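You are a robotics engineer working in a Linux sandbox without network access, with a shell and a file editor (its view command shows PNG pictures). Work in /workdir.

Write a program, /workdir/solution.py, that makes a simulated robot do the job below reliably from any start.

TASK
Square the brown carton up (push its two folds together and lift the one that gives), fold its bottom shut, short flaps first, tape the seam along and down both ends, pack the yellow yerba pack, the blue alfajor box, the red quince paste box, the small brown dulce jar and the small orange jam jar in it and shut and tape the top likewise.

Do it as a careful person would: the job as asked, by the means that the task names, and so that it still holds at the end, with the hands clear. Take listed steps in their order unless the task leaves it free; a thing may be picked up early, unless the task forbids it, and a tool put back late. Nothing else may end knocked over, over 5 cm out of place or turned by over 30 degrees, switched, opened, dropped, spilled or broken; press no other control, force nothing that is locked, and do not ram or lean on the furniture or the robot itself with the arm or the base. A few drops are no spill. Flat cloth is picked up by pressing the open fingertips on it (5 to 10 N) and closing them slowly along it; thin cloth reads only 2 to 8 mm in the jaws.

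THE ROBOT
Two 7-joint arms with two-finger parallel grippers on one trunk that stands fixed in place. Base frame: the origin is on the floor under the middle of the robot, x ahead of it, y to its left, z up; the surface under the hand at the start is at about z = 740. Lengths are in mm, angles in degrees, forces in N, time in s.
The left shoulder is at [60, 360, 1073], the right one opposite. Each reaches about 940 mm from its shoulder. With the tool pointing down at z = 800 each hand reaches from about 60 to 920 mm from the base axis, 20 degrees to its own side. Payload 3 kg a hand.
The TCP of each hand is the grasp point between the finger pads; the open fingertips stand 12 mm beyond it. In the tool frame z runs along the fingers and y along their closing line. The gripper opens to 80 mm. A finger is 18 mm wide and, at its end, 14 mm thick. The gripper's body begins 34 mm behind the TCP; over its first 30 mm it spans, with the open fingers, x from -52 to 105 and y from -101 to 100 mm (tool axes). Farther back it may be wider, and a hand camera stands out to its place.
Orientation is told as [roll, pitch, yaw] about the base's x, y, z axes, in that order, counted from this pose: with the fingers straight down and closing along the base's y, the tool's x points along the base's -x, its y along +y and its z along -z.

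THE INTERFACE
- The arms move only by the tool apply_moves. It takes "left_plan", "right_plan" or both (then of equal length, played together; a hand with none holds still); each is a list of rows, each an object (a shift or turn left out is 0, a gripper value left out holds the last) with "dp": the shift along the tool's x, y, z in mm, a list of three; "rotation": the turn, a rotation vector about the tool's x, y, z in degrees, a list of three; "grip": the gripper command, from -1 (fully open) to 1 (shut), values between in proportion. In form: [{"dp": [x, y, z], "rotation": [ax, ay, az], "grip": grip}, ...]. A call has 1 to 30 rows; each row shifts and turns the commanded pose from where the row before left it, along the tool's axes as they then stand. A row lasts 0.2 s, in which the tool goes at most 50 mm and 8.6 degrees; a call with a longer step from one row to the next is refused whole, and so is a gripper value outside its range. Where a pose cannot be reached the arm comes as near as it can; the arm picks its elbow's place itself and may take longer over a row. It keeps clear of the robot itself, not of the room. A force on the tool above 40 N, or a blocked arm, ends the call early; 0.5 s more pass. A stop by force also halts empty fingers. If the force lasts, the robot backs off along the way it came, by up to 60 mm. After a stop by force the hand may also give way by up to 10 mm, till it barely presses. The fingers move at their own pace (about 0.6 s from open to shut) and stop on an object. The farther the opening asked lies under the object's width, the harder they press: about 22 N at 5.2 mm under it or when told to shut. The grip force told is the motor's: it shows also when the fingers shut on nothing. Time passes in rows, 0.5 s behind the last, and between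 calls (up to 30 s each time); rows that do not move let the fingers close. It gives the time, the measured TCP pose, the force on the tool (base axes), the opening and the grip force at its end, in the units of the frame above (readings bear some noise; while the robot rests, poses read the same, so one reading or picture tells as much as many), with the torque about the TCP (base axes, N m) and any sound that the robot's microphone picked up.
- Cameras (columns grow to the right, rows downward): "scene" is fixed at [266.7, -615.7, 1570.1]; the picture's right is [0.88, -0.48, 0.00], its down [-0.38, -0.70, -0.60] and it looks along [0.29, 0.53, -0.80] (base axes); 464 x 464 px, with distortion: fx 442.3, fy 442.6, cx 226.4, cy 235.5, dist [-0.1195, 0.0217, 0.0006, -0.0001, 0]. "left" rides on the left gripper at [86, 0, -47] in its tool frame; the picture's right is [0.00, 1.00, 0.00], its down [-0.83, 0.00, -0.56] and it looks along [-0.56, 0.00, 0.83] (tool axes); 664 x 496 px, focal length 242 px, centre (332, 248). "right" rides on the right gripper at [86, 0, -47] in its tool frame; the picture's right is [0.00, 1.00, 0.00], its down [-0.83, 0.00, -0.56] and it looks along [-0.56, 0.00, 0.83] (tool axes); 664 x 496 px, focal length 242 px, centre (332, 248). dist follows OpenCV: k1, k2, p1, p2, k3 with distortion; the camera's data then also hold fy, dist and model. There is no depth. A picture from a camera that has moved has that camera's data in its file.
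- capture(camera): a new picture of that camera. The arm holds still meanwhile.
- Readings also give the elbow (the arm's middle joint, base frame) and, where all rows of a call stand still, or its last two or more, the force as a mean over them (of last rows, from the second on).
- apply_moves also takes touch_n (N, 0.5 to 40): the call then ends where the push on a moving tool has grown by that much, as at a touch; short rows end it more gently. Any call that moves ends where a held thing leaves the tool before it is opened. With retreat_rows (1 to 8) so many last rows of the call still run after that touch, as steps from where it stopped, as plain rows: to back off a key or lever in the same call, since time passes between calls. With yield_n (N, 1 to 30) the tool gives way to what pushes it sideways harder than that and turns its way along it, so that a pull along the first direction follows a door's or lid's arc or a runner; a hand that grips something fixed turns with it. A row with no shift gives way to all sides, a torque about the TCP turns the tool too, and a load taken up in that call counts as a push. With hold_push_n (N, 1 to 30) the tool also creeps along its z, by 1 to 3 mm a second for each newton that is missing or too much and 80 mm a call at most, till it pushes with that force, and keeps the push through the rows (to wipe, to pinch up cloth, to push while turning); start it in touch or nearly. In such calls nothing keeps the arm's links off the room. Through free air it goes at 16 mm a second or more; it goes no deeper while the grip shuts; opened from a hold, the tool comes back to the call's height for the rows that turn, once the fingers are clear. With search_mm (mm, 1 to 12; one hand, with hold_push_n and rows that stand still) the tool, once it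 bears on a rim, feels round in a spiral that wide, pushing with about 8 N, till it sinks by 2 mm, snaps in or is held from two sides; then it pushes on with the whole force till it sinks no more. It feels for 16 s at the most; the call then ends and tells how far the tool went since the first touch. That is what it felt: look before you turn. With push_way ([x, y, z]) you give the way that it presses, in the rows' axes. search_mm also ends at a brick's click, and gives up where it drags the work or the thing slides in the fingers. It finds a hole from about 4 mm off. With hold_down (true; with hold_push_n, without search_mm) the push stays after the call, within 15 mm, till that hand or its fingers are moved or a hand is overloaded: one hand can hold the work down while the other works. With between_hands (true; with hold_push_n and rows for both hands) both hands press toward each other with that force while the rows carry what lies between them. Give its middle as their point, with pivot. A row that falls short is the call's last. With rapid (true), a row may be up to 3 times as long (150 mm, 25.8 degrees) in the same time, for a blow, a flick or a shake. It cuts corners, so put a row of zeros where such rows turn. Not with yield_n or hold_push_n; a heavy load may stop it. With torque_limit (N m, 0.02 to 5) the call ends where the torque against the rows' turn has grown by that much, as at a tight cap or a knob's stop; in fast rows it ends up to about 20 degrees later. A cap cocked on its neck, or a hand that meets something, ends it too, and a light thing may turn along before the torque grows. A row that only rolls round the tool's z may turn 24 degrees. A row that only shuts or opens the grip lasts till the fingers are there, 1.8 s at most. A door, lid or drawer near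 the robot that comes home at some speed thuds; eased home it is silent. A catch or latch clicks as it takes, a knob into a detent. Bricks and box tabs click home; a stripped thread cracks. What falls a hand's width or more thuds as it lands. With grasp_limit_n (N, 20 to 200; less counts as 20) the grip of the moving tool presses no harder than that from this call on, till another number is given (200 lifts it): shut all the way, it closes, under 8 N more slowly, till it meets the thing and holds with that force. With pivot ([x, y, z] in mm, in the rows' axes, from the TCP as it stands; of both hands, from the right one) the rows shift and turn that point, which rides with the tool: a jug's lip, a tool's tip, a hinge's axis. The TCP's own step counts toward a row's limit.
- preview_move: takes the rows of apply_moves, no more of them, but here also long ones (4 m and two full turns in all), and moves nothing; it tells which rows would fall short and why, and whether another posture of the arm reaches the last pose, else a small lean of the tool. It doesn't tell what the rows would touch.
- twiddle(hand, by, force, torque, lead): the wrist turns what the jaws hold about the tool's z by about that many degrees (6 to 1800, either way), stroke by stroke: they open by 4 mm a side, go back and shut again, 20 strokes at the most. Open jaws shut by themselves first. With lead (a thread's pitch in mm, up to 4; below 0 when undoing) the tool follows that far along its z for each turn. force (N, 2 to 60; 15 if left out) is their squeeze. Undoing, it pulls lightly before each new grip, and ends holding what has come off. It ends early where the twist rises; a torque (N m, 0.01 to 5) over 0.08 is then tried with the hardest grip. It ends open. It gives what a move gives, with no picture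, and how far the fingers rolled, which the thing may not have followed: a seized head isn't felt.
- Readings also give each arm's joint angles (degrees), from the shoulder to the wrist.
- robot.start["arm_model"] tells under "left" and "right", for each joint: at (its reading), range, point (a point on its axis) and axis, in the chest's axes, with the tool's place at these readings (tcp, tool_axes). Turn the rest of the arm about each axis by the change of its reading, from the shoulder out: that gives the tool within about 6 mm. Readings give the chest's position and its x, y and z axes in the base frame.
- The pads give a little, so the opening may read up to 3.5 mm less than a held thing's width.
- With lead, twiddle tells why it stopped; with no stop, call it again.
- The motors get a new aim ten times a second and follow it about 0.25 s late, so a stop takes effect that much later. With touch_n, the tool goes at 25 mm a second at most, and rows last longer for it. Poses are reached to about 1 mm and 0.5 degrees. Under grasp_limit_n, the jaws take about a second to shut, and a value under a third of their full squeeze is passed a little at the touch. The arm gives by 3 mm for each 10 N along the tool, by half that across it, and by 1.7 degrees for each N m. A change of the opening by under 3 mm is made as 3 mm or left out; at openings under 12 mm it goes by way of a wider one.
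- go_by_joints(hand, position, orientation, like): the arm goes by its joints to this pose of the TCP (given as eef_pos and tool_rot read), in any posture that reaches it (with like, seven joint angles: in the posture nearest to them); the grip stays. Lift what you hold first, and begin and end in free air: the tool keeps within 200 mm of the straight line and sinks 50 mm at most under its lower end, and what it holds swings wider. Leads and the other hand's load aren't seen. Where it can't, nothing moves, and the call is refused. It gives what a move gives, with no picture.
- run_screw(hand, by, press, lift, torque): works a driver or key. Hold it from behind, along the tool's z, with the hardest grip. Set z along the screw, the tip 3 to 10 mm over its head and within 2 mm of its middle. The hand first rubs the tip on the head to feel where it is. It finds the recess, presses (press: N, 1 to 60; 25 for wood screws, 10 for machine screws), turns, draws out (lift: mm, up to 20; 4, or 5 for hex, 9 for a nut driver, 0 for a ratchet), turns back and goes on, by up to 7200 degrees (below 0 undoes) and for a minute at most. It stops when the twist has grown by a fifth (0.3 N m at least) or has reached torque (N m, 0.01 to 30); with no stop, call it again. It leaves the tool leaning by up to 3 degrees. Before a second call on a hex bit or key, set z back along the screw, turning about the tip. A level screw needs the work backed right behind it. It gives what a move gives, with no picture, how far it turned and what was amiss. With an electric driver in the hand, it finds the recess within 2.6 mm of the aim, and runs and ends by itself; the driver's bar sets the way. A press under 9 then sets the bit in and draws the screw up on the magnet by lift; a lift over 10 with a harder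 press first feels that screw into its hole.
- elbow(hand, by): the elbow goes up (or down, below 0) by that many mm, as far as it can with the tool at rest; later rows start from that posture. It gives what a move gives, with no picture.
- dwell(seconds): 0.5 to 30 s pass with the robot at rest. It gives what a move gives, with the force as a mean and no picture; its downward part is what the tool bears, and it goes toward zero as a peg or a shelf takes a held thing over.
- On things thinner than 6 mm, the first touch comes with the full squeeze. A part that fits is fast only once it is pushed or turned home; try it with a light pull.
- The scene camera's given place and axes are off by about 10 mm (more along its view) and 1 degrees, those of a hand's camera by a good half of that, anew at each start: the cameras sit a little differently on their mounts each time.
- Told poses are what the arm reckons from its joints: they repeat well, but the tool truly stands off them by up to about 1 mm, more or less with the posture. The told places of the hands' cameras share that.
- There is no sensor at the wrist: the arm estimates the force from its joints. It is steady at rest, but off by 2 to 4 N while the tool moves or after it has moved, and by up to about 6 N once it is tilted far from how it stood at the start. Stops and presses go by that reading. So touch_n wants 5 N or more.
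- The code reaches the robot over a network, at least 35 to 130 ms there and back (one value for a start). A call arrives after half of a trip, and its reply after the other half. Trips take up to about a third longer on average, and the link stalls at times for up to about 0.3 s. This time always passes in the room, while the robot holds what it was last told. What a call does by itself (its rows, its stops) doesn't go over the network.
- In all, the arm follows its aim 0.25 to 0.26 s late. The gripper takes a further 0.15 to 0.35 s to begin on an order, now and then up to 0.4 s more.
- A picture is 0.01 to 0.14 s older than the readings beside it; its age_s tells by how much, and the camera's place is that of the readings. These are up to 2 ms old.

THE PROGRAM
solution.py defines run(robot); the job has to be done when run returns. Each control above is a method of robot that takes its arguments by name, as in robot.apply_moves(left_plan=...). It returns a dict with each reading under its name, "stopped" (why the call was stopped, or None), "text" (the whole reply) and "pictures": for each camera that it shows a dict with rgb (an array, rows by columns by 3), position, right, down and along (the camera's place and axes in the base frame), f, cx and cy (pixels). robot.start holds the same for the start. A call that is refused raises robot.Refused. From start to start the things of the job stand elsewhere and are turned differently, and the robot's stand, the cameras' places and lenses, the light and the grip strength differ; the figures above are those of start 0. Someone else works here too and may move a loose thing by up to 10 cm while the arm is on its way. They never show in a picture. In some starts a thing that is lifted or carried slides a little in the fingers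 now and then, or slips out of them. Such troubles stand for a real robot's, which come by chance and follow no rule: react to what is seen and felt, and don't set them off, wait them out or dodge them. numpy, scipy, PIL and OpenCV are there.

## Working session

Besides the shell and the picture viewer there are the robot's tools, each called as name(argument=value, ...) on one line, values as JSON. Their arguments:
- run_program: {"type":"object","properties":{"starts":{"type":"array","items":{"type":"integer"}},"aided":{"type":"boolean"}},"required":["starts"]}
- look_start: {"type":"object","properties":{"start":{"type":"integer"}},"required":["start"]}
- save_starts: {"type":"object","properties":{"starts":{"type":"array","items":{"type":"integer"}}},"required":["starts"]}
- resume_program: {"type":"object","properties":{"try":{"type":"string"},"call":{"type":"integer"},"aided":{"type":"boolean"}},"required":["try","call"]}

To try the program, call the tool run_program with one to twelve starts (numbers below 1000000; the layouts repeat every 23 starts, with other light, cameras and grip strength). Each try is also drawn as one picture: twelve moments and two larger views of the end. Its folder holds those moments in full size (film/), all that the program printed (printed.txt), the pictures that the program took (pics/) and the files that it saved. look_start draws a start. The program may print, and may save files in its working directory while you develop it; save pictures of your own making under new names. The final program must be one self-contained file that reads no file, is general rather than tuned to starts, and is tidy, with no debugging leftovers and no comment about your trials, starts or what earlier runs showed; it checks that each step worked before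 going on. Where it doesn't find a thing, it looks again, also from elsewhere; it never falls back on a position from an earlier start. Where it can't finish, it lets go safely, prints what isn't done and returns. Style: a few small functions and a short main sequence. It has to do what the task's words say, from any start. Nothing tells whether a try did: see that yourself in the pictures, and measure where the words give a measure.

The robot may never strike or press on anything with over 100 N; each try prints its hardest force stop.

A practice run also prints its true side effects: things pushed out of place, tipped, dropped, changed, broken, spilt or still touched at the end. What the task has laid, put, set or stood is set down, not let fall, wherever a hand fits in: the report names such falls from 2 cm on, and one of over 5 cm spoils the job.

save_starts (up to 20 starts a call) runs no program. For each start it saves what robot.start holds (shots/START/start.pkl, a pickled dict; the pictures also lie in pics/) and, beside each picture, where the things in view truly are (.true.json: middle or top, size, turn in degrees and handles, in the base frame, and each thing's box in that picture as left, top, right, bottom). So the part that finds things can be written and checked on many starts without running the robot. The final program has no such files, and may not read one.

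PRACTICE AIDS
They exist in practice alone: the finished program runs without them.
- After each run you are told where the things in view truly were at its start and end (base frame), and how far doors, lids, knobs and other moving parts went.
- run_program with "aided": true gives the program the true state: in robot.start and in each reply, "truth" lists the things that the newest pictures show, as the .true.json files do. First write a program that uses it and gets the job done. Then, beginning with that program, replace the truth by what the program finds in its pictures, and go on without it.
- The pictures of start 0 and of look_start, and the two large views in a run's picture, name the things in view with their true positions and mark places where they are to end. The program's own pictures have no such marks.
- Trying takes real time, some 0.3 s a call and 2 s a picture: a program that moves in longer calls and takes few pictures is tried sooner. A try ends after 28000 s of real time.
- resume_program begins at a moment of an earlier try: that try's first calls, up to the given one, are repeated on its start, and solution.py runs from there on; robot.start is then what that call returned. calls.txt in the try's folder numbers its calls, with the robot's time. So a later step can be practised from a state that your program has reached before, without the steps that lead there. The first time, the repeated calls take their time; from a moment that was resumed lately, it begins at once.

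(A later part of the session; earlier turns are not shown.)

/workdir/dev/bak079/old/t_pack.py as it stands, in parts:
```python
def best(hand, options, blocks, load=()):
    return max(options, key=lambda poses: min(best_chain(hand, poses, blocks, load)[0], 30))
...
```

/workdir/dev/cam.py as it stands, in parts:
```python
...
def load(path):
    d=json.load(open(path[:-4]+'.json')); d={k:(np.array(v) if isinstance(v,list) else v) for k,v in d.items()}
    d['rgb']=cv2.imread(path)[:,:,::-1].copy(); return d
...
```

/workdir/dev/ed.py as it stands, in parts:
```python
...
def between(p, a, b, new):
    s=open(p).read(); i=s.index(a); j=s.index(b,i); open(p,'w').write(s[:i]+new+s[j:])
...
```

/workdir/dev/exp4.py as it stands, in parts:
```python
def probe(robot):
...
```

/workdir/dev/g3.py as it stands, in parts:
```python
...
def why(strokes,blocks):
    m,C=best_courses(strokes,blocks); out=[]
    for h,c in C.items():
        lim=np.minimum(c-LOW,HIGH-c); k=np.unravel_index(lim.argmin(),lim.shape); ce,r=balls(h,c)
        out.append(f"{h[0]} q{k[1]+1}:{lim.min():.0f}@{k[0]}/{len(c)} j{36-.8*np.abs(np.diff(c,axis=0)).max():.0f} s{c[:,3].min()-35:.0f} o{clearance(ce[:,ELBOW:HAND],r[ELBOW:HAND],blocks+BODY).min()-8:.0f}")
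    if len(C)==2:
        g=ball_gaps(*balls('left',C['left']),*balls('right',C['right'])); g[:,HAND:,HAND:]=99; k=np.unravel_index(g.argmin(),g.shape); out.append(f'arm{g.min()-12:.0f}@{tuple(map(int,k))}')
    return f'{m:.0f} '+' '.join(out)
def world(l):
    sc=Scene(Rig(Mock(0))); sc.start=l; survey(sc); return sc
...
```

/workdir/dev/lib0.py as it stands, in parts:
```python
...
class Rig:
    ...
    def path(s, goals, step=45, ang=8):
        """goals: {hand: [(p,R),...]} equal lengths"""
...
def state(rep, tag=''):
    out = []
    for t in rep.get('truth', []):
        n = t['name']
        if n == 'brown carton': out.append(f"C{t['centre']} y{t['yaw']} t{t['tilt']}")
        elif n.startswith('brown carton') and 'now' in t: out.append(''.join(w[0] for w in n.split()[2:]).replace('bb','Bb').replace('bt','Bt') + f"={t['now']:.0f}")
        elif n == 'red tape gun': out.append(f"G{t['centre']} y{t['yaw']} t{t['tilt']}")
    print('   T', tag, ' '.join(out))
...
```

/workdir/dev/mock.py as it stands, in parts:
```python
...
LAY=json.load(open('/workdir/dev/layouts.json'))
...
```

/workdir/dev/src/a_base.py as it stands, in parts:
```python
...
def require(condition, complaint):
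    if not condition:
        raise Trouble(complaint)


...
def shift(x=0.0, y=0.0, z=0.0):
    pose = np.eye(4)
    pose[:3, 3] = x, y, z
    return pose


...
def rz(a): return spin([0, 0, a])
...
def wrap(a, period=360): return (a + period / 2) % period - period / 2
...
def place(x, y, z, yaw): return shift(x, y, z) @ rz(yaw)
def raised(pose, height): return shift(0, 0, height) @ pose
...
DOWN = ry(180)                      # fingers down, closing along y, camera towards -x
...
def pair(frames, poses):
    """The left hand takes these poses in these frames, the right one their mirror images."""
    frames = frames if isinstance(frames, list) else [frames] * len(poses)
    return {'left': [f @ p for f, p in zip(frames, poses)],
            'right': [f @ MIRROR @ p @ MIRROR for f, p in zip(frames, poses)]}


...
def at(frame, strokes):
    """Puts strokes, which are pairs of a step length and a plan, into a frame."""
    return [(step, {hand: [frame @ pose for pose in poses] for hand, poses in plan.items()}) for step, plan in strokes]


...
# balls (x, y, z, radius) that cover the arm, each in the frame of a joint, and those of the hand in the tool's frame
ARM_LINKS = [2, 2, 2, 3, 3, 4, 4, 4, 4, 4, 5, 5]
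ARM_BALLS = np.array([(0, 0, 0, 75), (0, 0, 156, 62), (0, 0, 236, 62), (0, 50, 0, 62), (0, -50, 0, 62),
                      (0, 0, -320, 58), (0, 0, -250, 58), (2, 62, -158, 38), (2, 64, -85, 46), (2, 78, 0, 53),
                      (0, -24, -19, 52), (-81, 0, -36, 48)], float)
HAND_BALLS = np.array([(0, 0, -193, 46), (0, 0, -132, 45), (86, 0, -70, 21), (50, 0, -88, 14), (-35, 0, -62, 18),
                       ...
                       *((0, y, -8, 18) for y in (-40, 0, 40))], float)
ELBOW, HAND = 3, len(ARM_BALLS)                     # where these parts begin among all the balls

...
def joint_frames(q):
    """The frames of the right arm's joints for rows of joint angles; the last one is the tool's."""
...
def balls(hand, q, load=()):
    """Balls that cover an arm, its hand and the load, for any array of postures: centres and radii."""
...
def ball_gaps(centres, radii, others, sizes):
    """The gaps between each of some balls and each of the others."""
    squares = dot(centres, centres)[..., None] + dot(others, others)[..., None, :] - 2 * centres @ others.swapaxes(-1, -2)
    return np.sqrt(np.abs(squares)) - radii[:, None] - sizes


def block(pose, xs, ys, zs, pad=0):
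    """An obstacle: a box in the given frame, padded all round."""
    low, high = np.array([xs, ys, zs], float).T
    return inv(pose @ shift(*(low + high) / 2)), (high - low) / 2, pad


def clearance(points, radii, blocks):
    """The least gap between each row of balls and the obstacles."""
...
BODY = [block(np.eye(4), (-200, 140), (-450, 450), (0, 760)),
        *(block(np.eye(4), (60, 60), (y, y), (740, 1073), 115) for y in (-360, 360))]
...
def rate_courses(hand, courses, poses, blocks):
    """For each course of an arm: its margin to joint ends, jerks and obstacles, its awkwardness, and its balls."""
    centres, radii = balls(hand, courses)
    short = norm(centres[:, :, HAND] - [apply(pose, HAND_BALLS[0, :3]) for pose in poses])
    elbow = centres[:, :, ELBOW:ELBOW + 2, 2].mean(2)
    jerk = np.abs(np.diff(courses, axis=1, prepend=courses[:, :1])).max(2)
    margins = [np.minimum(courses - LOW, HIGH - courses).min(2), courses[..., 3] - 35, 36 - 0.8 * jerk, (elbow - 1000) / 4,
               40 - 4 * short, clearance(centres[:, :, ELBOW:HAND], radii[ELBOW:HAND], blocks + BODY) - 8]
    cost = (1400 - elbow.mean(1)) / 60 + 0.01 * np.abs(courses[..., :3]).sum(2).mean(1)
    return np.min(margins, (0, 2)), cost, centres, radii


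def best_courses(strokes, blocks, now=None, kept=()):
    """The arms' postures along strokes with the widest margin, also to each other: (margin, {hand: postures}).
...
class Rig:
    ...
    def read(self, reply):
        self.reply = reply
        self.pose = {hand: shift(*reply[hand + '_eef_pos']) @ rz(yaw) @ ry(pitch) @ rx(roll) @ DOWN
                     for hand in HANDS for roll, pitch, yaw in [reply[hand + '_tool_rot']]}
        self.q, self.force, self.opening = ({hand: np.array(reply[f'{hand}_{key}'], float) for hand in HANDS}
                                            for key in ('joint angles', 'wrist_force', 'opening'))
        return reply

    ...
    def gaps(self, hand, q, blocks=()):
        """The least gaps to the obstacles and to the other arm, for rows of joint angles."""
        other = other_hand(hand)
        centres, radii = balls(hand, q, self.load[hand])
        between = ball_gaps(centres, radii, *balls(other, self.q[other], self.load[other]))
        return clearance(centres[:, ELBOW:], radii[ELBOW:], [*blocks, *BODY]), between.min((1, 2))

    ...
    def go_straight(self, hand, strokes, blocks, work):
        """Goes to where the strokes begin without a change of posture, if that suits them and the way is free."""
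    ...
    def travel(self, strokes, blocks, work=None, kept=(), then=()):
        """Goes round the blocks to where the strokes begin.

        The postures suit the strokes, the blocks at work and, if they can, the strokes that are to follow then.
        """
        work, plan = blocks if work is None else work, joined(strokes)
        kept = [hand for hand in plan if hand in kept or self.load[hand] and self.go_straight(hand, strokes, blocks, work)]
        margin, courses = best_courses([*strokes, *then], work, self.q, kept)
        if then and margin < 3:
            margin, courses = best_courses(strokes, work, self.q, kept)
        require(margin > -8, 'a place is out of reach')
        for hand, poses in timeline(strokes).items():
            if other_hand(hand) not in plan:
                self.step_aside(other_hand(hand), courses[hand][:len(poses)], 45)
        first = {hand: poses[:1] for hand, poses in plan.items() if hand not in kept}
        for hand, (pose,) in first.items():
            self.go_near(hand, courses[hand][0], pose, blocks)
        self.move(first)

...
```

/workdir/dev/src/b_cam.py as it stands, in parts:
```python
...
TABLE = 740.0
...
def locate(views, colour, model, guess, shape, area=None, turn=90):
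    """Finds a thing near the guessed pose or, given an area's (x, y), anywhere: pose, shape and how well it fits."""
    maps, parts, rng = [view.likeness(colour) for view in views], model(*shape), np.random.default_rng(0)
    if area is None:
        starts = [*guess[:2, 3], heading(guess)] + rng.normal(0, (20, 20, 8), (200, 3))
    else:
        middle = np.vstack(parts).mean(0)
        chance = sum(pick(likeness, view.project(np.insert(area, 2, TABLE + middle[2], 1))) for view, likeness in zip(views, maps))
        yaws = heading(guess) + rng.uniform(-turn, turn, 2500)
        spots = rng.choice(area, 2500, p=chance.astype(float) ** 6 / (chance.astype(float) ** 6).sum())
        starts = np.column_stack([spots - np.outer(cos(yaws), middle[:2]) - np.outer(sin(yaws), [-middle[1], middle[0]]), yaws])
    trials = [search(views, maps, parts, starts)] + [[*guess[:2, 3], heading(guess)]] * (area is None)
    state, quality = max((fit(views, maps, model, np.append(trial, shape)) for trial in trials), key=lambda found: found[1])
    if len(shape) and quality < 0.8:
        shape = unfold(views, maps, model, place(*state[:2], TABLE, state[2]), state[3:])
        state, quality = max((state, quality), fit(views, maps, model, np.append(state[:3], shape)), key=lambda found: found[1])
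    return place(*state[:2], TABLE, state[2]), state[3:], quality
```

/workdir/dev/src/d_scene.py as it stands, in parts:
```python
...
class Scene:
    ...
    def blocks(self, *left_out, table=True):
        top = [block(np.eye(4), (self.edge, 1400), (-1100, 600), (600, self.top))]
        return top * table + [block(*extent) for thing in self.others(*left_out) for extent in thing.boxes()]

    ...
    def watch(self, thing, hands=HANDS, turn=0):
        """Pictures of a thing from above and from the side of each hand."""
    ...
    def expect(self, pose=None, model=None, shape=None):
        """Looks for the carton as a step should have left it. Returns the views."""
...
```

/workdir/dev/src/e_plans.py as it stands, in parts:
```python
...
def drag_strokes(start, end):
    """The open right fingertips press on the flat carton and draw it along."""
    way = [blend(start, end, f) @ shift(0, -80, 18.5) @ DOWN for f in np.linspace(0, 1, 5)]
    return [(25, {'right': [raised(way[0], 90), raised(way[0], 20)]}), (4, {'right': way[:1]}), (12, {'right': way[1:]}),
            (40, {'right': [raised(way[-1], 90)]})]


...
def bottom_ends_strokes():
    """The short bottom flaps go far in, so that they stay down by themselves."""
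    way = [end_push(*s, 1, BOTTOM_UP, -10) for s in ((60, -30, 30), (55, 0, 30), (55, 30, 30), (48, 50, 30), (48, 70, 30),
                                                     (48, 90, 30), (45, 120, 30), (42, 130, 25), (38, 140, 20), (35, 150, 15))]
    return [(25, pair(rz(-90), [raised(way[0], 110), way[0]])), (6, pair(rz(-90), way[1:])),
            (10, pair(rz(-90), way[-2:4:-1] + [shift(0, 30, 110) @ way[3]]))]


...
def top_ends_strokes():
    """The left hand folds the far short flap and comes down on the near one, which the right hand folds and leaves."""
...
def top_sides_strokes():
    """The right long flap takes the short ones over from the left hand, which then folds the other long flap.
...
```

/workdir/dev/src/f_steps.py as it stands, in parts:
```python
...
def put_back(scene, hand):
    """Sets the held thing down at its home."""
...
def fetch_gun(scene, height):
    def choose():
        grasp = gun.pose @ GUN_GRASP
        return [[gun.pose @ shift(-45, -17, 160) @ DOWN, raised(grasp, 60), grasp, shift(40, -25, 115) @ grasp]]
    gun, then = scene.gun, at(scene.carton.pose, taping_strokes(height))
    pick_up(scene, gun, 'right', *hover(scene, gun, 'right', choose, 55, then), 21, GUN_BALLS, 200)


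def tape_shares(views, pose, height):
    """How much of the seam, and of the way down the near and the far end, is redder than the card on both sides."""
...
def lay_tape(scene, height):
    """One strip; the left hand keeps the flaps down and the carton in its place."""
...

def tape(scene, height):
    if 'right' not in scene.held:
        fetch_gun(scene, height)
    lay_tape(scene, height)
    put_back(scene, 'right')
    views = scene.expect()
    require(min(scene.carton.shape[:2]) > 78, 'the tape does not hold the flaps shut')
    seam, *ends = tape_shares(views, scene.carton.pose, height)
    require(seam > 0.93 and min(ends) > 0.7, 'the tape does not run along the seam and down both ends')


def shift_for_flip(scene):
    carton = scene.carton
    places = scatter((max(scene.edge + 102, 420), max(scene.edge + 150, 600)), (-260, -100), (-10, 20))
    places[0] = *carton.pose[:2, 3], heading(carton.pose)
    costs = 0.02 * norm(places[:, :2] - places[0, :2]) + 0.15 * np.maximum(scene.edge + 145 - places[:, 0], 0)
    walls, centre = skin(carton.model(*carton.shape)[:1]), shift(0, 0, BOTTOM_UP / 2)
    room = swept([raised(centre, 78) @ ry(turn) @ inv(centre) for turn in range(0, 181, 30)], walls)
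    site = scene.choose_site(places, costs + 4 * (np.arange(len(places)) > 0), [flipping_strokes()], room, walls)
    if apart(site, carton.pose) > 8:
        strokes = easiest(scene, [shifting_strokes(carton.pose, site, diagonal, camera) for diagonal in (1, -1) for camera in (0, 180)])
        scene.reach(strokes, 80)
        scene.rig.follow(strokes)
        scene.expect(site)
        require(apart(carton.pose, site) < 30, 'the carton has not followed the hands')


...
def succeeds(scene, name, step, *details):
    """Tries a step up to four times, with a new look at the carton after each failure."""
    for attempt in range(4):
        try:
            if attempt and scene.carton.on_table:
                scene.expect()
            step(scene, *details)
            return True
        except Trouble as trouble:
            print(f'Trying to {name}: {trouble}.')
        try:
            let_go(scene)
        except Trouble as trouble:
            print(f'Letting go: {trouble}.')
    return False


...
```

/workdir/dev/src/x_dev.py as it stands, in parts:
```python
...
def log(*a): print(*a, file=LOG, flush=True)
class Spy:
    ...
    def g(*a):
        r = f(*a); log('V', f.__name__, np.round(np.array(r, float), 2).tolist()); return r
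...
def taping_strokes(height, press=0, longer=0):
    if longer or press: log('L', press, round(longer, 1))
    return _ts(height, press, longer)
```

```bash
cd /workdir/runs; grep '^X' 081_start7/log.txt; cd ../dev; cat > g11.py <<'EOF'
from rp import *
P=json.load(open('/workdir/runs/080_start1/probe.json'))
import collections
print(collections.Counter((w[0].split('(row')[1].split(':')[1].split(';')[0] if w and '(row' in w[0] else str(w)[:60]) for q,w in P))
for q,w in P:
    if w and 'meet' in w[0]:
        q=np.array(q); c,r=balls('right',q); g=np.array([clearance(c[i][None],r[i:i+1],BODY) for i in range(3,len(r))]); i=g.argmin()+3
        fore=g[2:7].min(); wr=g[7:11].min(); ha=g[11:].min()
        print(q.round().astype(int).tolist(), i, c[i].round(), 'fore %.0f wrist %.0f hand %.0f'%(fore,wr,ha), w[0].split('would meet')[1][:12])
EOF
python3 g11.py
```

```text
X 0 Bb0 Bf0 Bl156 Br164 Tl-0 Tr-0 w89 [-0. -4. -0.] [ 1.  5. -0.]
X 2 Bb0 Bf0 Bl163 Br164 Tl-0 Tr-0 w89 [-1. -4. -2.] [1. 5. 0.]
X 4 Bb0 Bf0 Bl165 Br165 Tl-0 Tr-0 w89 [-2. -7. -1.] [0. 8. 0.]
X rest Bb0 Bf0 Bl97 Br99 Tl-0 Tr-0 w89 [ 0. -1. -0.] [-0. -0. -0.]
X 6 Bb0 Bf0 Bl172 Br172 Tl-0 Tr-0 w88 [ -0. -11.   0.] [ 2. 11.  0.]
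X 8 Bb0 Bf0 Bl172 Br172 Tl-0 Tr-0 w89 [ -0. -16.  -1.] [ 2. 15.  0.]
X rest Bb0 Bf0 Bl104 Br104 Tl-0 Tr-0 w88 [ 1.  0. -1.] [ 0. -0.  1.]
X 10 Bb0 Bf0 Bl172 Br172 Tl-0 Tr-0 w89 [ -2. -18.  -0.] [ 3. 21. -0.]
X rest Bb0 Bf0 Bl105 Br105 Tl-0 Tr-0 w88 [2. 0. 0.] [-0. -1. -0.]
X later Bb0 Bf0 Bl105 Br105 Tl-0 Tr-0 w88 [2. 0. 0.] [-0. -1. -0.]
Counter({" the arm would meet the robot's body": 51, '[]': 39, ' joint 2, 4 at its end (1 is at the shoulder)': 8, ' joint 4, 5 at its end (1 is at the shoulder)': 3, ' joint 4 at its end (1 is at the shoulder)': 2, ' joint 1, 2, 4 at its end (1 is at the shoulder)': 2, ' joint 2, 4, 7 at its end (1 is at the shoulder)': 1, ' joint 4, 7 at its end (1 is at the shoulder)': 1, ' joint 4, 5, 6 at its end (1 is at the shoulder)': 1, '["stopped in row 7 (right hand): the arm was blocked (arm ne': 1, ' joint 5, 6 at its end (1 is at the shoulder)': 1})
[27, -90, -76, 174, -52, 88, -196] 8 [ 101. -488. 1144.] fore -9 wrist 75 hand 25  the robot's
[-113, 65, 116, 174, -50, 54, 92] 8 [ 175. -385. 1173.] fore -7 wrist 70 hand 75  the robot's
[-99, 66, 120, 174, -54, 68, 116] 8 [ 169. -355. 1177.] fore -11 wrist 73 hand 44  the robot's
[64, -39, -63, 173, -59, 26, -169] 8 [ 188. -356. 1149.] fore -12 wrist 68 hand 142  the robot's
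[-131, 96, 133, 174, -49, 118, -123] 8 [  97. -439. 1201.] fore -6 wrist 35 hand 10  the robot's
[-125, 23, 119, 173, -56, 10, 85] 8 [ 202. -357. 1134.] fore -6 wrist 68 hand 123  the robot's
[-129, 83, 146, 168, -15, 114, -182] 27 [ 138. -311. 1072.] fore 56 wrist 32 hand -41  the robot's
[-18, -61, -56, 174, -16, 93, -42] 25 [ 153. -424. 1056.] fore 28 wrist 44 hand -26  the robot's
[-162, 96, 139, 170, -22, 100, 62] 14 [ 158. -366. 1147.] fore 38 wrist 52 hand -13  the robot's
[-122, 80, 155, 173, -28, 94, -76] 25 [ 169. -333. 1100.] fore 18 wrist 52 hand -24  the robot's
[71, -58, -44, 173, -78, 97, -38] 8 [ 157. -352. 1177.] fore -19 wrist 80 hand 52  the robot's
[38, -90, -24, 173, -28, 108, -170] 17 [ 173. -300. 1095.] fore 20 wrist 28 hand -9  the robot's
[159, 61, -122, 172, 51, 89, 65] 17 [ 168. -259. 1004.] fore 93 wrist 50 hand 9  the robot's
[-22, -68, 15, 174, 13, 98, 58] 17 [ 145. -387. 1092.] fore 59 wrist 35 hand -48  the robot's
[-118, 82, 122, 174, -56, 68, 70] 8 [ 147. -416. 1181.] fore -12 wrist 73 hand 66  the robot's
[-75, 52, 119, 174, -54, 42, -171] 8 [ 154. -287. 1166.] fore -10 wrist 68 hand 131  the robot's
[62, -42, -41, 172, -139, 14, 111] 11 [ 178. -259. 1140.] fore 15 wrist 6 hand 102  the robot's
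[20, -99, -42, 174, -53, 92, 26] 8 [  44. -439. 1201.] fore -10 wrist 71 hand 12  the robot's
[-57, -83, 29, 172, 41, 100, -135] 25 [ 177. -384. 1096.] fore 94 wrist 59 hand -17  the robot's
[-16, -76, 43, 172, 40, 95, -96] 25 [ 160. -254. 1065.] fore 89 wrist 56 hand 7  the robot's
[-37, -78, 11, 172, 7, 95, 92] 17 [ 146. -383. 1117.] fore 59 wrist 45 hand -40  the robot's
[9, -48, -49, 169, 140, -16, -144] 11 [ 139. -508. 1133.] fore 102 wrist 15 hand 23  the robot's
[-47, -67, 36, 173, 43, 107, -62] 14 [ 165. -372. 1061.] fore 90 wrist 46 hand -30  the robot's
[113, 34, -147, 172, -137, -5, -138] 11 [ 214. -397. 1115.] fore 10 wrist 0 hand 23  the robot's
[-136, 43, 84, 164, -148, 3, -63] 11 [ 217. -479. 1075.] fore 57 wrist 34 hand 123  the robot's
[162, 72, -129, 162, 32, 100, 58] 17 [ 175. -260. 1099.] fore 120 wrist 101 hand 16  the robot's
[-77, -85, 29, 173, 22, 104, 34] 17 [  98. -439. 1105.] fore 72 wrist 31 hand -45  the robot's
[-8, -84, 2, 174, 2, 100, -18] 14 [ 117. -388. 1138.] fore 50 wrist 29 hand -45  the robot's
[121, 98, -164, 168, 14, 104, -85] 29 [ 156. -394. 1118.] fore 91 wrist 54 hand -21  the robot's
[-71, 43, 114, 174, -49, 50, -148] 8 [ 153. -269. 1156.] fore -7 wrist 69 hand 92  the robot's
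[-110, 88, 123, 174, -57, 109, -130] 8 [ 149. -413. 1178.] fore -13 wrist 56 hand 36  the robot's
[13, -89, -49, 174, -51, 112, -148] 8 [  59. -447. 1198.] fore -9 wrist 44 hand 25  the robot's
[137, 76, -160, 168, 23, 104, -137] 25 [ 149. -394. 1127.] fore 98 wrist 56 hand -29  the robot's
[160, 73, -126, 154, 14, 110, 74] 27 [ 173. -260. 1101.] fore 144 wrist 117 hand 20  the robot's
[26, -85, -64, 174, -45, 108, -164] 27 [ 187. -390.  963.] fore -2 wrist 43 hand -3  the robot's
[3, -69, -89, 174, -41, 64, -181] 8 [  65. -515. 1127.] fore 3 wrist 72 hand 67  the robot's
[34, -50, -27, 173, -27, 85, -86] 25 [ 194. -380. 1042.] fore 18 wrist 67 hand -4  the robot's
[97, -55, -54, 174, -65, 75, 84] 8 [ 151. -307. 1169.] fore -18 wrist 73 hand 53  the robot's
[-140, 80, 133, 173, -45, 99, -92] 8 [ 114. -423. 1211.] fore -0 wrist 56 hand 19  the robot's
[147, 82, -159, 168, 26, 103, 103] 17 [ 171. -293. 1146.] fore 102 wrist 62 hand 10  the robot's
[-148, 77, 118, 174, -52, 68, 31] 8 [ 119. -454. 1177.] fore -10 wrist 72 hand 42  the robot's
[-20, -46, 45, 168, -153, -20, -106] 18 [ 193. -298.  981.] fore 49 wrist 12 hand 8  the robot's
[-60, -69, 51, 174, 38, 95, -89] 25 [ 200. -344. 1034.] fore 82 wrist 50 hand 2  the robot's
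[7, -60, 33, 174, 34, 94, 100] 17 [ 116. -224. 1058.] fore 78 wrist 51 hand 8  the robot's
[-129, 40, 146, 173, -74, 51, -172] 8 [ 161. -336. 1168.] fore -20 wrist 72 hand 105  the robot's
[2, -84, 53, 174, 44, 106, -78] 14 [ 160. -294. 1054.] fore 86 wrist 44 hand -17  the robot's
[31, -92, -53, 174, -45, 107, -13] 25 [ 182. -370. 1050.] fore -3 wrist 45 hand -16  the robot's
[-102, 77, 135, 171, -28, 93, 98] 17 [ 179. -307. 1074.] fore 28 wrist 63 hand -9  the robot's
[74, -76, -67, 174, -58, 76, -161] 8 [ 174. -393. 1160.] fore -14 wrist 73 hand 86  the robot's
[-79, -80, 14, 174, 43, 102, -12] 14 [ 168. -396. 1136.] fore 86 wrist 49 hand -6  the robot's
[-132, 43, 134, 173, -66, 54, -170] 8 [ 171. -364. 1168.] fore -15 wrist 74 hand 105  the robot's
```

```bash
cd /workdir/dev; cat > g12.py <<'EOF'
from rp import *
import re
P=json.load(open('/workdir/runs/080_start1/probe.json'))
S=np.array([q for q,w in P if w and 'meet' in w[0]]+[[92,-52,-100,161,-91,40,-67],[92,-50,-100,162,-90,38,-67],[-29,-37,-6,171,48,110,-24],[25,-29,-81,166,-78,17,32]],float)
Q=[q for q,w in P if not(w and 'meet' in w[0])]
for f in sorted(glob.glob('/workdir/runs/07*/log.txt')):
    if 'would meet' in open(f).read(): continue
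    for l in open(f):
        m=re.match(r'\s+(\d+) apply (\[\S+\])(?: (\[\S+\]))? (lr|l|r) ',l)
        if m: Q+=[eval(g) for g in (m[2],m[3]) if g and g.count(',')==6]
Q=np.array(Q,float)
def gap(q,L,R):
    c,r=balls('right',q); F=joint_frames(q)[:,0]; ax=F[:,:3,1]
    B=np.stack([F[:,:3,3]+s*L*ax for s in (-1,0,1)],1)
    return ball_gaps(c[:,7:],r[7:],B,np.full(3,R)).min((1,2))
for L in (40,55,70,85):
    g=gap(S,L,60); print(L,np.sort(g[:-4]).round().astype(int).tolist(),g[-4:].round(),'free',np.sort(gap(Q,L,60))[:25].round().astype(int).tolist())
g=gap(S,70,60)
for k in np.argsort(-g)[:8]: print(g[k].round(),S[k].round())
EOF
python3 g12.py
```

```text
40 [5, 7, 9, 10, 10, 10, 10, 11, 13, 13, 14, 15, 15, 16, 16, 18, 19, 19, 19, 19, 20, 20, 21, 21, 21, 22, 22, 22, 23, 23, 25, 25, 27, 27, 28, 28, 29, 31, 32, 32, 32, 33, 36, 36, 36, 38, 38, 39, 43, 46, 50] [57. 52. 38. 33.] free [12, 15, 16, 17, 18, 20, 21, 21, 21, 22, 22, 23, 24, 25, 25, 25, 25, 26, 26, 26, 27, 28, 28, 28, 28]
55 [1, 2, 2, 4, 7, 7, 7, 7, 7, 8, 9, 10, 10, 10, 11, 11, 12, 12, 12, 12, 12, 13, 13, 14, 14, 16, 16, 16, 17, 17, 19, 20, 20, 20, 20, 21, 21, 23, 23, 24, 24, 25, 26, 26, 27, 27, 27, 28, 31, 35, 35] [43. 38. 36. 19.] free [8, 10, 12, 12, 12, 13, 14, 15, 15, 17, 17, 17, 18, 18, 18, 19, 20, 20, 21, 21, 21, 22, 22, 24, 24]
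70 [-9, -6, -6, 0, 0, 1, 1, 2, 4, 5, 5, 5, 6, 6, 6, 6, 6, 7, 7, 7, 7, 8, 8, 9, 10, 10, 10, 10, 11, 12, 12, 12, 13, 13, 13, 13, 14, 15, 16, 17, 19, 19, 19, 20, 20, 20, 21, 21, 22, 25, 27] [29. 24. 36.  5.] free [4, 5, 5, 6, 6, 7, 8, 9, 10, 10, 11, 11, 11, 12, 12, 12, 13, 13, 13, 13, 14, 15, 15, 17, 17]
85 [-18, -18, -13, -6, -5, -3, -2, -1, 0, 0, 0, 0, 1, 1, 1, 1, 1, 1, 2, 2, 2, 2, 2, 3, 3, 3, 3, 4, 5, 5, 5, 5, 6, 7, 8, 8, 8, 9, 10, 11, 12, 13, 14, 14, 15, 15, 17, 20, 20, 21, 21] [16. 10. 38. -8.] free [-5, -2, -2, -1, -1, -1, 0, 1, 1, 1, 2, 2, 3, 3, 3, 3, 3, 4, 6, 6, 7, 7, 8, 9, 10]
36.0 [-29. -37.  -6. 171.  48. 110. -24.]
29.0 [  92.  -52. -100.  161.  -91.   40.  -67.]
27.0 [-18. -61. -56. 174. -16.  93. -42.]
25.0 [ 159.   61. -122.  172.   51.   89.   65.]
24.0 [  92.  -50. -100.  162.  -90.   38.  -67.]
22.0 [ 34. -50. -27. 173. -27.  85. -86.]
21.0 [ 160.   73. -126.  154.   14.  110.   74.]
21.0 [  13.  -89.  -49.  174.  -51.  112. -148.]
```

```bash
cd /workdir/dev; grep -h RETRY ../runs/07[6789]_*/log.txt | cut -d' ' -f3- | cut -c1-90 | sort | uniq -c | sort -nr; python3 - <<'EOF'
import sys; sys.path.insert(0,'/workdir/dev'); from ed import *
sub(A,"""ARM_LINKS = [2, 2, 2, 3, 3, 4, 4, 4, 4, 4, 5, 5]
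ARM_BALLS = np.array([(0, 0, 0, 75), (0, 0, 156, 62), (0, 0, 236, 62), (0, 50, 0, 62), (0, -50, 0, 62),
                      (0, 0, -320, 58), (0, 0, -250, 58), (2, 62, -158, 38), (2, 64, -85, 46), (2, 78, 0, 53),
                      (0, -24, -19, 52), (-81, 0, -36, 48)], float)""",
"""ARM_LINKS = [0, 0, 2, 2, 3, 3, 4, 4, 4, 4, 4, 5, 5]
ARM_BALLS = np.array([(0, 80, 0, 75), (0, -80, 0, 75), (0, 0, 156, 62), (0, 0, 236, 62), (0, 50, 0, 62),
                      (0, -50, 0, 62), (0, 0, -320, 58), (0, 0, -250, 58), (2, 62, -158, 38), (2, 64, -85, 46),
                      (2, 78, 0, 53), (0, -24, -19, 52), (-81, 0, -36, 48)], float)""")
sub(A,"ELBOW, HAND = 3, len(ARM_BALLS)                     # where these parts begin among all the balls",
      "ELBOW, FOREARM, HAND = 4, 8, len(ARM_BALLS)         # where these parts begin among all the balls")
sub(A,'''def block(pose, xs''','''def shoulder_gap(centres, radii):
    """How near an arm comes to its own shoulder."""
    return ball_gaps(centres[..., FOREARM:, :], radii[FOREARM:], centres[..., :2, :], radii[:2]).min((-2, -1))


def block(pose, xs''')
sub(A,"""               40 - 4 * short, clearance(centres[:, :, ELBOW:HAND], radii[ELBOW:HAND], blocks + BODY) - 8]""",
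"""               40 - 4 * short, shoulder_gap(centres, radii) - 8,
               clearance(centres[:, :, ELBOW:HAND], radii[ELBOW:HAND], blocks + BODY) - 8]""")
sub(A,"""        return clearance(centres[:, ELBOW:], radii[ELBOW:], [*blocks, *BODY]), between.min((1, 2))""",
"""        around = clearance(centres[:, ELBOW:], radii[ELBOW:], [*blocks, *BODY])
        return np.minimum(around, shoulder_gap(centres, radii) + 15), between.min((1, 2))""")
between(A,"        kept = [hand for hand in plan if hand in kept or self.load","        require(margin > -8","""        there = [hand for hand in plan if hand in kept or self.load[hand] and self.go_straight(hand, strokes, blocks, work)]
        for kept, wanted, enough in ((there, then, 3), (there, (), -8), (kept, (), -8)):
            margin, courses = best_courses([*strokes, *wanted], work, self.q, kept)
            if margin > enough:
                break
""")
sub(B,"    return place(*state[:2], TABLE, state[2]), state[3:], quality","    return place(*state[:2], TABLE, state[2]), wrap(state[3:]), quality")
sub(E,"shift(0, -80, 18.5) @ DOWN","shift(0, -80, 19.5) @ DOWN")
sub(E,"""raised(way[0], 20)]}), (4, {'right': way[:1]}), (12,""","""raised(way[0], 15)]}), (1.5, {'right': way[:1]}), (12,""")
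sub(E,"""    return [(25, pair(rz(-90), [raised(way[0], 110), way[0]])), (6, pair(rz(-90), way[1:])),
""","""    return [(25, pair(rz(-90), [raised(way[0], 110), way[0]])), (6, pair(rz(-90), way[1:])),
            (1, pair(rz(-90), [shift(0, 2.5) @ way[-1]])),
""")
between(F,"def tape(scene, height):","def shift_for_flip",'''def is_taped(scene, height):
    """Whether tape holds the flaps shut, along the seam and down both ends. Glare can hide it in some views."""
    carton, views = scene.carton, scene.expect()
    for turn in (0, -35, 25) if min(carton.shape[:2]) > 78 else ():
        views += scene.watch(carton, turn=turn) if turn else []
        seam, *ends = tape_shares(views, carton.pose, height)
        if seam > 0.93 and min(ends) > 0.7:
            return True
    return False


def tape(scene, height):
    if 'right' not in scene.held:
        if min(scene.carton.shape[:2]) > 78 and is_taped(scene, height):
            return
        fetch_gun(scene, height)
    lay_tape(scene, height)
    put_back(scene, 'right')
    require(is_taped(scene, height), 'no tape holds the flaps along the seam and down both ends')


''')
sub(F,"up to four times","up to six times"); sub(F,"""    for attempt in range(4):
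        try:
            if attempt and""","""    for attempt in range(6):
        try:
            if attempt and""")
EOF
cat mk2.sh; cat mock.py | head -120
```

```text
     13 the carton has not followed the hands
      7 an arm fell short of its aim
      7 a place is out of reach
      6 the tape gun is not to be found
      5 the tape does not run along the seam and down both ends
      5 the right arm finds no free way
      5 the dulce jar is not where it was seen
      4 the fingers have missed the alfajor box
      4 a short bottom flap has not stayed down
      1 stopped in row 7 (right hand): the held thing left the tool; the commanded pose is now the
      1 stopped in row 6 (right hand): the force on the tool passed its limit at 40 N (the reading
      1 stopped in row 6 (left hand): the held thing left the tool; the commanded pose is now the 
      1 stopped in row 6 (left hand): the force on the tool passed its limit at 40 N (the readings
      1 stopped in row 5 (right hand): the held thing left the tool; the commanded pose is now the
      1 stopped in row 4 (left hand): the held thing left the tool; the commanded pose is now the 
      1 stopped in row 4 (left hand): the force on the tool passed its limit at 40 N (the readings
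      1 stopped in row 13 (left hand): the force on the tool passed its limit at 53 N (the reading
      1 stopped in row 13 (left hand): the force on the tool passed its limit at 51 N (the reading
      1 stopped in row 13 (left hand): the force on the tool passed its limit at 49 N (the reading
      1 stopped in row 13 (left hand): the force on the tool passed its limit at 48 N (the reading
      1 stopped (right hand): the held thing left the tool; the commanded pose is now the measured
#!/bin/bash
cd /workdir/dev; printf '%s\n' "$@" | xargs -P2 -I{} sh -c 'python3 mock.py {} 2>&1 | tr "\n" " " | sed "s/The carton is packed and taped./OK/" | sed -E "s/ [0-9]+s  / /g" | sed -E "s,\([0-9]+ -[0-9]+ -?[0-9]+\) g[0-9]+ m\[[12][0-9]\,[123][0-9]\],,g" | cut -c1-420; echo' | grep --line-buffered .
import sys,json,time,numpy as np
SRC='/workdir/dev/src/'
for f in ('a_base','b_cam','c_things','d_scene','e_plans','f_steps'): exec(compile(open(SRC+f+'.py').read(),f,'exec'))
np.set_printoptions(suppress=True,precision=1,linewidth=200)
import pickle,warnings; warnings.simplefilter('ignore')
LAY=json.load(open('/workdir/dev/layouts.json'))
class Mock:
    class Refused(Exception): pass
    def __init__(s,start):
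        S=pickle.load(open(f'/workdir/shots/{start}/start.pkl','rb')); s.q={h:np.array(S[h+'_joint angles']) for h in HANDS}
        s.p={h:sided(h,joint_frames(s.q[h][None])[0,-1]) for h in HANDS}; s.o={h:80. for h in HANDS}; s.start=s.rep(); s.n=0; s.low=99
    def rep(s,stop=None):
        r={'stopped':stop,'text':'heard rip'}
        for h in HANDS:
            e=Rotation.from_matrix((s.p[h]@DOWN)[:3,:3]).as_euler('xyz',degrees=True)
            r.update({h+'_eef_pos':s.p[h][:3,3],h+'_tool_rot':e,h+'_joint angles':s.q[h],h+'_wrist_force':[0,0,0],h+'_opening':s.o[h]})
        return r
    def apply_moves(s,left_plan=None,right_plan=None,**k):
        s.n+=1
        P={h:r for h,r in (('left',left_plan),('right',right_plan)) if r}
        for i in range(len(next(iter(P.values())))):
            for h,rows in P.items():
                r=rows[i]
                if 'grip' in r: s.o[h]=40*(1-r['grip']); continue
                p=s.p[h]@shift(*r['dp'])@spin(r['rotation']); q=joint_courses(h,s.q[h][None],[p])[0,0]
                s.note('lim',np.minimum(q-LOW,HIGH-q).min()); s.note('jerk',35-np.abs(q-s.q[h]).max())
                s.p[h],s.q[h]=p,q
            g=ball_gaps(*balls('left',s.q['left']),*balls('right',s.q['right'])); s.note('hh',g[HAND:,HAND:].min()); g[HAND:,HAND:]=99; s.note('arm',g.min()-12)
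        return s.rep()
    def note(s,k,v):
        if hasattr(s,'G'): k=s.step+':'+k; s.G[k]=min(s.G.get(k,99),round(v))
    def dwell(s,seconds): return s.rep()
    def go_by_joints(s,hand,position,orientation,like):
        s.n+=1; s.q[hand]=np.array(like); s.p[hand]=sided(hand,joint_frames(s.q[hand][None])[0,-1]); return s.rep()
def survey(self):
    L=LAY[str(self.start)]; self.edge=L['edge']
    if self.rig: self.rig.robot.rig=self.rig
    for n,t in self.things.items(): t.pose=place(*L[n][:2],TABLE,L[n][2]); t.on_table=True; self.top=TABLE
def find(self,thing,views=None,hands=HANDS):
    if not views: self.watch(thing,hands)
Scene.look=lambda s,h:None; Scene.find=find; require=lambda c,t:(None if c or 'reach' not in t else print(' OUT',end='')); tape_shares=lambda *a:[0,0,0]; seen_inside=lambda *a:1; Scene.spot=lambda s,t,v,a:(t.pose,t.shape,1)
STEPS[0]=('look',survey)
_cs=Scene.choose_site
def cs(self,places,costs,tasks,spheres,slide=None):
    t=time.time(); s=_cs(self,places,costs,list(tasks),spheres,slide); plans=[joined(k) for k in tasks]; B=self.blocks(self.carton,table=False)
    g=min([least_gap(swept([s],spheres),B)]+[least_gap(swept([s@p for p in P],HAND_BALLS),B) for pl in plans for P in pl.values()])
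    m=[round(best_courses(at(s,k),self.blocks(self.carton))[0]) for k in tasks]
    print(f'  ({s[0,3]:.0f} {s[1,3]:.0f} {heading(s):.0f}) g{g:.0f} m{m[:4]+[min(m[4:])] if len(m)>4 else m} {time.time()-t:.0f}s'.replace(', ',','),end='',flush=True)
    return s
Scene.choose_site=cs
_cg=choose_grasp
def choose_grasp(sc,th):
    r=_cg(sc,th); l=np.degrees(np.arcsin(r[0][1][2,1]))
    if (not r[2] or abs(l)>7) and getattr(sc,'said',0)!=(th.name,r[2],round(l)): print(f' [{th.name[:3]} {int(r[2])} l{l:.0f}]',end=''); sc.said=(th.name,r[2],round(l))
    return r
edge_contrast=lambda *a:1
_gs=Rig.go_straight
def gs(s,hand,*a):
    r=_gs(s,hand,*a)
    if not r: print(f' J{s.robot.step}',end='')
    return r
Rig.go_straight=gs
_ea=easiest
def easiest(sc,ch):
    r=_ea(sc,ch)
    if len(ch)==4: B=sc.blocks(sc.carton); print(f' cage{[c is r for c in ch].index(True)}:{best_courses(r,B)[0]:.0f}/{least_gap(np.vstack([swept(p,HAND_BALLS) for p in joined(r).values()]),B):.0f}',end='')
    return r
_succ=succeeds
def succeeds(scene,name,*a):
    scene.rig.robot.step=str([s[0] for s in STEPS].index(name)); return _succ(scene,name,*a)
if __name__=='__main__':
  for st in map(int,sys.argv[1:]):
    Scene.start=st; r=Mock(st); r.G={}; t=time.time(); print(st,LAY[str(st)]['edge'],end=''); run(r); print({k:g for k,g in r.G.items() if g<8},f'{time.time()-t:.0f}s')
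```

```bash
cd /workdir/dev; export OMP_NUM_THREADS=1; timeout 560 ./mk2.sh 17 9 0 3 7 1
```

```text
9 202      1sTraceback (most recent call last):   File "/workdir/dev/mock.py", line 73, in <module>     Scene.start=st; r=Mock(st); r.G={}; t=time.time(); print(st,LAY[str(st)]['edge'],end=''); run(r); print({k:g for k,g in r.G.items() if g<8},f'{time.time()-t:.0f}s')                                                                                               ~~~^^^   File "f_steps", line 456, in run   File "/workdi
17 200  (441 -176 -18) g22 m[8,11] (441 -176 -18) g22 m[8,11]   1s J6 J6Traceback (most recent call last):   File "/workdir/dev/mock.py", line 73, in <module>     Scene.start=st; r=Mock(st); r.G={}; t=time.time(); print(st,LAY[str(st)]['edge'],end=''); run(r); print({k:g for k,g in r.G.items() if g<8},f'{time.time()-t:.0f}s')                                                                                             
0 298      4sTraceback (most recent call last):   File "/workdir/dev/mock.py", line 73, in <module>     Scene.start=st; r=Mock(st); r.G={}; t=time.time(); print(st,LAY[str(st)]['edge'],end=''); run(r); print({k:g for k,g in r.G.items() if g<8},f'{time.time()-t:.0f}s')                                                                                               ~~~^^^   File "f_steps", line 456, in run   File "/workdi
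3 400      6sTraceback (most recent call last):   File "/workdir/dev/mock.py", line 73, in <module>     Scene.start=st; r=Mock(st); r.G={}; t=time.time(); print(st,LAY[str(st)]['edge'],end=''); run(r); print({k:g for k,g in r.G.items() if g<8},f'{time.time()-t:.0f}s')                                                                                               ~~~^^^   File "f_steps", line 456, in run   File "/workdi
7 446      13sTraceback (most recent call last):   File "/workdir/dev/mock.py", line 73, in <module>     Scene.start=st; r=Mock(st); r.G={}; t=time.time(); print(st,LAY[str(st)]['edge'],end=''); run(r); print({k:g for k,g in r.G.items() if g<8},f'{time.time()-t:.0f}s')                                                                                               ~~~^^^   File "f_steps", line 456, in run   File "/workd
1 496     (598 -166 21) g142 m[8,30] 79sTraceback (most recent call last):   File "/workdir/dev/mock.py", line 73, in <module>     Scene.start=st; r=Mock(st); r.G={}; t=time.time(); print(st,LAY[str(st)]['edge'],end=''); run(r); print({k:g for k,g in r.G.items() if g<8},f'{time.time()-t:.0f}s')                                                                                               ~~~^^^   File "f_steps", line 
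```

```bash
cd /workdir/dev; sed -i 's/    if not views: self.watch(thing,hands)/    if not views: self.watch(thing,hands)\n    return []/; s/^Scene.look=lambda s,h:None/Scene.look=lambda s,h:None/' mock.py; cat > g13.py <<'EOF'
from rp import *
import re
R={}
for f in sorted(glob.glob('/workdir/runs/07[6-9]*/log.txt')):
    step=0
    for l in open(f):
        if l.startswith('STEP'): step=int(l.split()[1])
        m=re.match(r'\s+(\d+) apply (\[\S+\])(?: (\[\S+\]))? (lr|l|r) ',l)
        if m:
            for g in (m[2],m[3]):
                if g and g.count(',')==6: R.setdefault(step,[]).append((eval(g),f.split('/')[3]))
for s,L in R.items():
    q=np.array([x[0] for x in L],float); g=shoulder_gap(*balls('right',q)); best={}
    for k in np.argsort(g): best.setdefault(L[k][1][4:],round(g[k]))
    print(s,list(best.items())[:7])
P=json.load(open('/workdir/runs/080_start1/probe.json'))
S=np.array([q for q,w in P if w and 'meet' in w[0]]+[[92,-52,-100,161,-91,40,-67]],float); print(np.sort(shoulder_gap(*balls('right',S))).round())
EOF
python3 g13.py; cat g3.py | head -40
```

```text
0 [('start3', 191), ('start22', 204), ('start17', 206), ('start21', 206), ('start20', 207), ('start11', 207), ('start25', 207)]
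1 [('start23', 37), ('start9', 49), ('start40', 51), ('start17', 55), ('start14', 77), ('start6', 78), ('start8', 85)]
2 [('start23', 72), ('start17', 73), ('start40', 74), ('start8', 85), ('start9', 116), ('start14', 156), ('start21', 162)]
3 [('start17', 85), ('start9', 87), ('start6', 89), ('start40', 90), ('start14', 105), ('start23', 113), ('start8', 115)]
4 [('start9', 60), ('start17', 106), ('start40', 127), ('start35', 200), ('start23', 209), ('start18', 210), ('start41', 216)]
5 [('start9', 50), ('start17', 75), ('start40', 84), ('start25', 191), ('start14', 210), ('start23', 218), ('start20', 221)]
6 [('start17', 21), ('start9', 23), ('start10', 23), ('start5', 23), ('start22', 25), ('start40', 25), ('start36', 27)]
7 [('start9', 50), ('start17', 72), ('start40', 79), ('start25', 131), ('start8', 164), ('start16', 179), ('start10', 180)]
8 [('start9', 64), ('start40', 79), ('start17', 84), ('start8', 164), ('start10', 190), ('start6', 198), ('start20', 200)]
9 [('start9', 66), ('start40', 79), ('start17', 84), ('start8', 165), ('start10', 196), ('start6', 198), ('start23', 210)]
10 [('start9', 74), ('start40', 82), ('start17', 84), ('start6', 217), ('start20', 222), ('start23', 223), ('start15', 225)]
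11 [('start17', 218), ('start40', 223), ('start9', 230), ('start15', 257), ('start14', 286), ('start23', 287), ('start20', 288)]
12 [('start17', 165), ('start40', 169), ('start9', 191), ('start15', 205), ('start23', 218), ('start20', 224), ('start22', 242)]
13 [('start5', 197), ('start14', 216), ('start18', 240), ('start25', 244), ('start9', 253), ('start36', 263), ('start17', 264)]
14 [('start22', 235), ('start9', 254), ('start17', 259), ('start1', 265), ('start40', 271), ('start14', 279), ('start20', 291)]
15 [('start9', 82), ('start40', 96), ('start17', 206), ('start3', 229), ('start14', 242), ('start5', 259), ('start8', 286)]
16 [('start9', -13), ('start17', -8), ('start40', -1), ('start16', 32), ('start3', 32), ('start10', 32), ('start41', 37)]
17 [('start17', 24), ('start23', 60), ('start21', 66), ('start1', 66), ('start6', 71), ('start9', 71), ('start25', 72)]
[-30. -29. -26. -19. -19. -15. -15. -14. -14. -14. -13. -13. -13. -13. -12. -12. -12. -12. -11. -11. -11. -11. -11. -11. -10. -10. -10. -10. -10.  -9.  -7.  -6.  -6.  -5.  -4.  -4.  -4.  -3.  -2.
  -2.   0.   1.   3.   5.   5.   5.   5.   5.   6.   7.  12.  18.]
from mock import *
def why(strokes,blocks):
    m,C=best_courses(strokes,blocks); out=[]
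    for h,c in C.items():
        lim=np.minimum(c-LOW,HIGH-c); k=np.unravel_index(lim.argmin(),lim.shape); ce,r=balls(h,c)
        out.append(f"{h[0]} q{k[1]+1}:{lim.min():.0f}@{k[0]}/{len(c)} j{36-.8*np.abs(np.diff(c,axis=0)).max():.0f} s{c[:,3].min()-35:.0f} o{clearance(ce[:,ELBOW:HAND],r[ELBOW:HAND],blocks+BODY).min()-8:.0f}")
    if len(C)==2:
        g=ball_gaps(*balls('left',C['left']),*balls('right',C['right'])); g[:,HAND:,HAND:]=99; k=np.unravel_index(g.argmin(),g.shape); out.append(f'arm{g.min()-12:.0f}@{tuple(map(int,k))}')
    return f'{m:.0f} '+' '.join(out)
def world(l):
    sc=Scene(Rig(Mock(0))); sc.start=l; survey(sc); return sc
if __name__=='__main__':
  for l,site in ((17,(408,-172,49)),(17,(420,-200,30)),(0,(500,-170,30)),(3,(542,-236,27)),(14,(545,-240,20)),(1,(600,-180,20))):
    sc=world(l); Bk=sc.blocks(sc.carton); S=place(*site[:2],TABLE,site[2]); print(l,site)
    print('  tape',why(at(S,taping_strokes(181)),Bk))
    for name,T,size in (('long',np.eye(4),(247,167,184)),('ends',rz(-90),(167,247,184))):
        for d in (1,-1): print('  ',name,d,why(at(S@T,turning_strokes(np.eye(4),np.eye(4),size,25,-180*d,180*d)),Bk))
def staged(l,h):
    sc=world(l); s=json.load(open(f'/workdir/dev/sites/{l}.json'))[str(h)]; sc.carton.pose=place(*s[:2],TABLE,s[2]); sc.carton.model=standing(h); sc.carton.shape=(45,45,88,88); return sc
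```

```bash
cd /workdir/dev; sed -i 's/shoulder_gap(centres, radii) - 8,/2 * shoulder_gap(centres, radii) - 14,/' src/a_base.py; export OMP_NUM_THREADS=1; timeout 570 ./mk2.sh 17 9 0 3 7 1
```

```text
9 202      (463 -173 16) g34 m[18] 2s cage2:16/84  (448 -146 47) g26 m[20,28,4,31,26] 4s J11 J12 J13 J14 J15 J17OK {'16:arm': 0, '16:lim': 4} 19s 
17 200  (441 -176 -18) g22 m[8,11] (441 -176 -18) g22 m[8,11]   1s J6 J6  (446 -221 18) g20 m[9] 3s cage2:16/76  (448 -146 47) g38 m[20,28,4,31,26] 4s J15 J17 J17OK {'16:arm': 0, '16:lim': 4} 21s 
0 298      (523 -136 16) g32 m[20] 1s cage2:20/87  (545 -122 36) g35 m[18,29,19,32,26] 3s J11 J12 J13 J14 J15OK {'6:lim': 7, '17:lim': 4} 21s 
3 400      (595 -255 -8) g8 m[4] 1s cage3:19/140  (559 -229 27) g27 m[18,29,16,32,22] 6sOK {} 24s 
7 446      (582 -211 20) g34 m[20] 1s cage0:24/122  (570 -218 27) g51 m[18,29,19,32,22] 9sOK {} 33s 
1 496     (598 -166 21) g142 m[8,30] (641 -166 11) g33 m[20] 1s cage2:20/161  (601 -176 21) g110 m[12,30,15,32,19] 88s J11 J12 [qui 0 l12] [qui 0 l-24] [qui 0 l18] J13 J14 J15OK {} 176s 
```

```bash
cd /workdir/dev; cat > g14.py <<'EOF'
from g3 import *
sc=world(17); Bk=sc.blocks(sc.carton); print(LAY['17'],LAY['9']['leaflet'])
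sides=top_sides_strokes()
for site in ((448,-146,47),(466,-141,50),(466,-129,49),(480,-130,45),(460,-160,35),(470,-100,50),(450,-110,55),(480,-160,25)):
    S=place(*site[:2],TABLE,site[2]); st=at(S,top_ends_strokes()+sides[2:5:2]); m,C=best_courses(st,Bk)
    print(site,why(st,Bk),'sh',shoulder_gap(*balls('right',C['right'])).min().round(),C['right'][0].round(),C['right'][-1].round(),'| sides',why(at(S,sides[:2]),Bk)[:3],'tape',why(at(S,taping_strokes(101)),Bk)[:3])
EOF
python3 g14.py
```

```text
{'edge': 200, 'carton': [472.8753463133453, -174.53404077309406, -3.5887250562637294], 'leaflet': [627.664200022955, -240.75684386457283, 0.5784573119731174], 'tape gun': [398.9580384453843, -551.6562230369831, -16.079780621385428], 'yerba pack': [485.8654348271466, 147.50272879658928, -70.54363947019212], 'alfajor box': [399.22738605839317, 117.55515416279366, 109.22289119264865], 'quince box': [612.9447197268739, 191.59924466952114, -71.13702513326223], 'dulce jar': [573.7688564948722, 123.06028662515183, -110.34344909309748], 'jam jar': [539.2061308743994, 220.86262212482163, -0.39844638535931576], 'tray': [498.03101236862847, 152.4583218228263, -70.87475947472488]} [628, -243, 6]
(448, -146, 47) 3 l q4:28@21/31 j25 s76 o105 r q4:3@3/31 j21 s121 o38 arm6@(8, 19, 10) sh 24.0 [ -25.  -54.   44.  166.   31.   69. -148.] [ -50.  -23.   51.  156.   45.   40. -173.] | sides 31  tape 20 
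(466, -141, 50) -2 l q4:24@22/31 j22 s78 o112 r q4:2@11/31 j-1 s118 o27 arm40@(10, 10, 10) sh 6.0 [ 57. -47. -43. 162. -36.  69. -97.] [  57.  -21.  -63.  153.  -17.   31. -131.] | sides 32  tape 22 
(466, -129, 49) -7 l q4:22@22/31 j22 s79 o103 r q4:2@11/31 j-7 s119 o34 arm31@(11, 10, 10) sh 11.0 [ 59. -46. -43. 162. -35.  68. -94.] [  51.  -18.  -54.  154.  -11.   30. -133.] | sides 32  tape 22 
(480, -130, 45) -9 l q4:21@22/31 j24 s75 o117 r q4:5@11/31 j-3 s118 o25 arm49@(6, 10, 13) sh 3.0 [ 67. -49. -50. 160. -39.  72. -85.] [  64.  -29.  -70.  153.  -34.   34. -113.] | sides 32  tape 20 
(460, -160, 35) 2 l q4:30@21/31 j26 s66 o115 r q4:2@12/31 j21 s127 o26 arm6@(10, 10, 10) sh 16.0 [ -20.  -55.   42.  167.   31.   71. -133.] [ -45.  -30.   45.  162.   47.   39. -164.] | sides 31  tape 8 l
(470, -100, 50) -3 l q4:19@22/31 j22 s83 o83 r q4:8@11/31 j11 s115 o27 arm42@(10, 10, 13) sh 6.0 [ 74. -50. -53. 158. -41.  73. -85.] [  77.  -37.  -78.  150.  -45.   39. -106.] | sides 32  tape 21 
(450, -110, 55) -4 l q4:20@21/31 j20 s86 o86 r q4:3@11/31 j1 s117 o27 arm53@(11, 10, 10) sh 5.0 [ 62. -47. -44. 161. -37.  69. -97.] [  66.  -23.  -68.  152.  -22.   32. -128.] | sides 32  tape 19 
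(480, -160, 25) -1 l q4:28@22/31 j20 s60 o145 r q4:-1@13/31 j22 s131 o19 arm5@(10, 10, 10) sh 44.0 [  -3.  -45.   29.  166.   21.   65. -109.] [ -22.  -28.   24.  168.   32.   31. -141.] | sides 32  tape -3 
```

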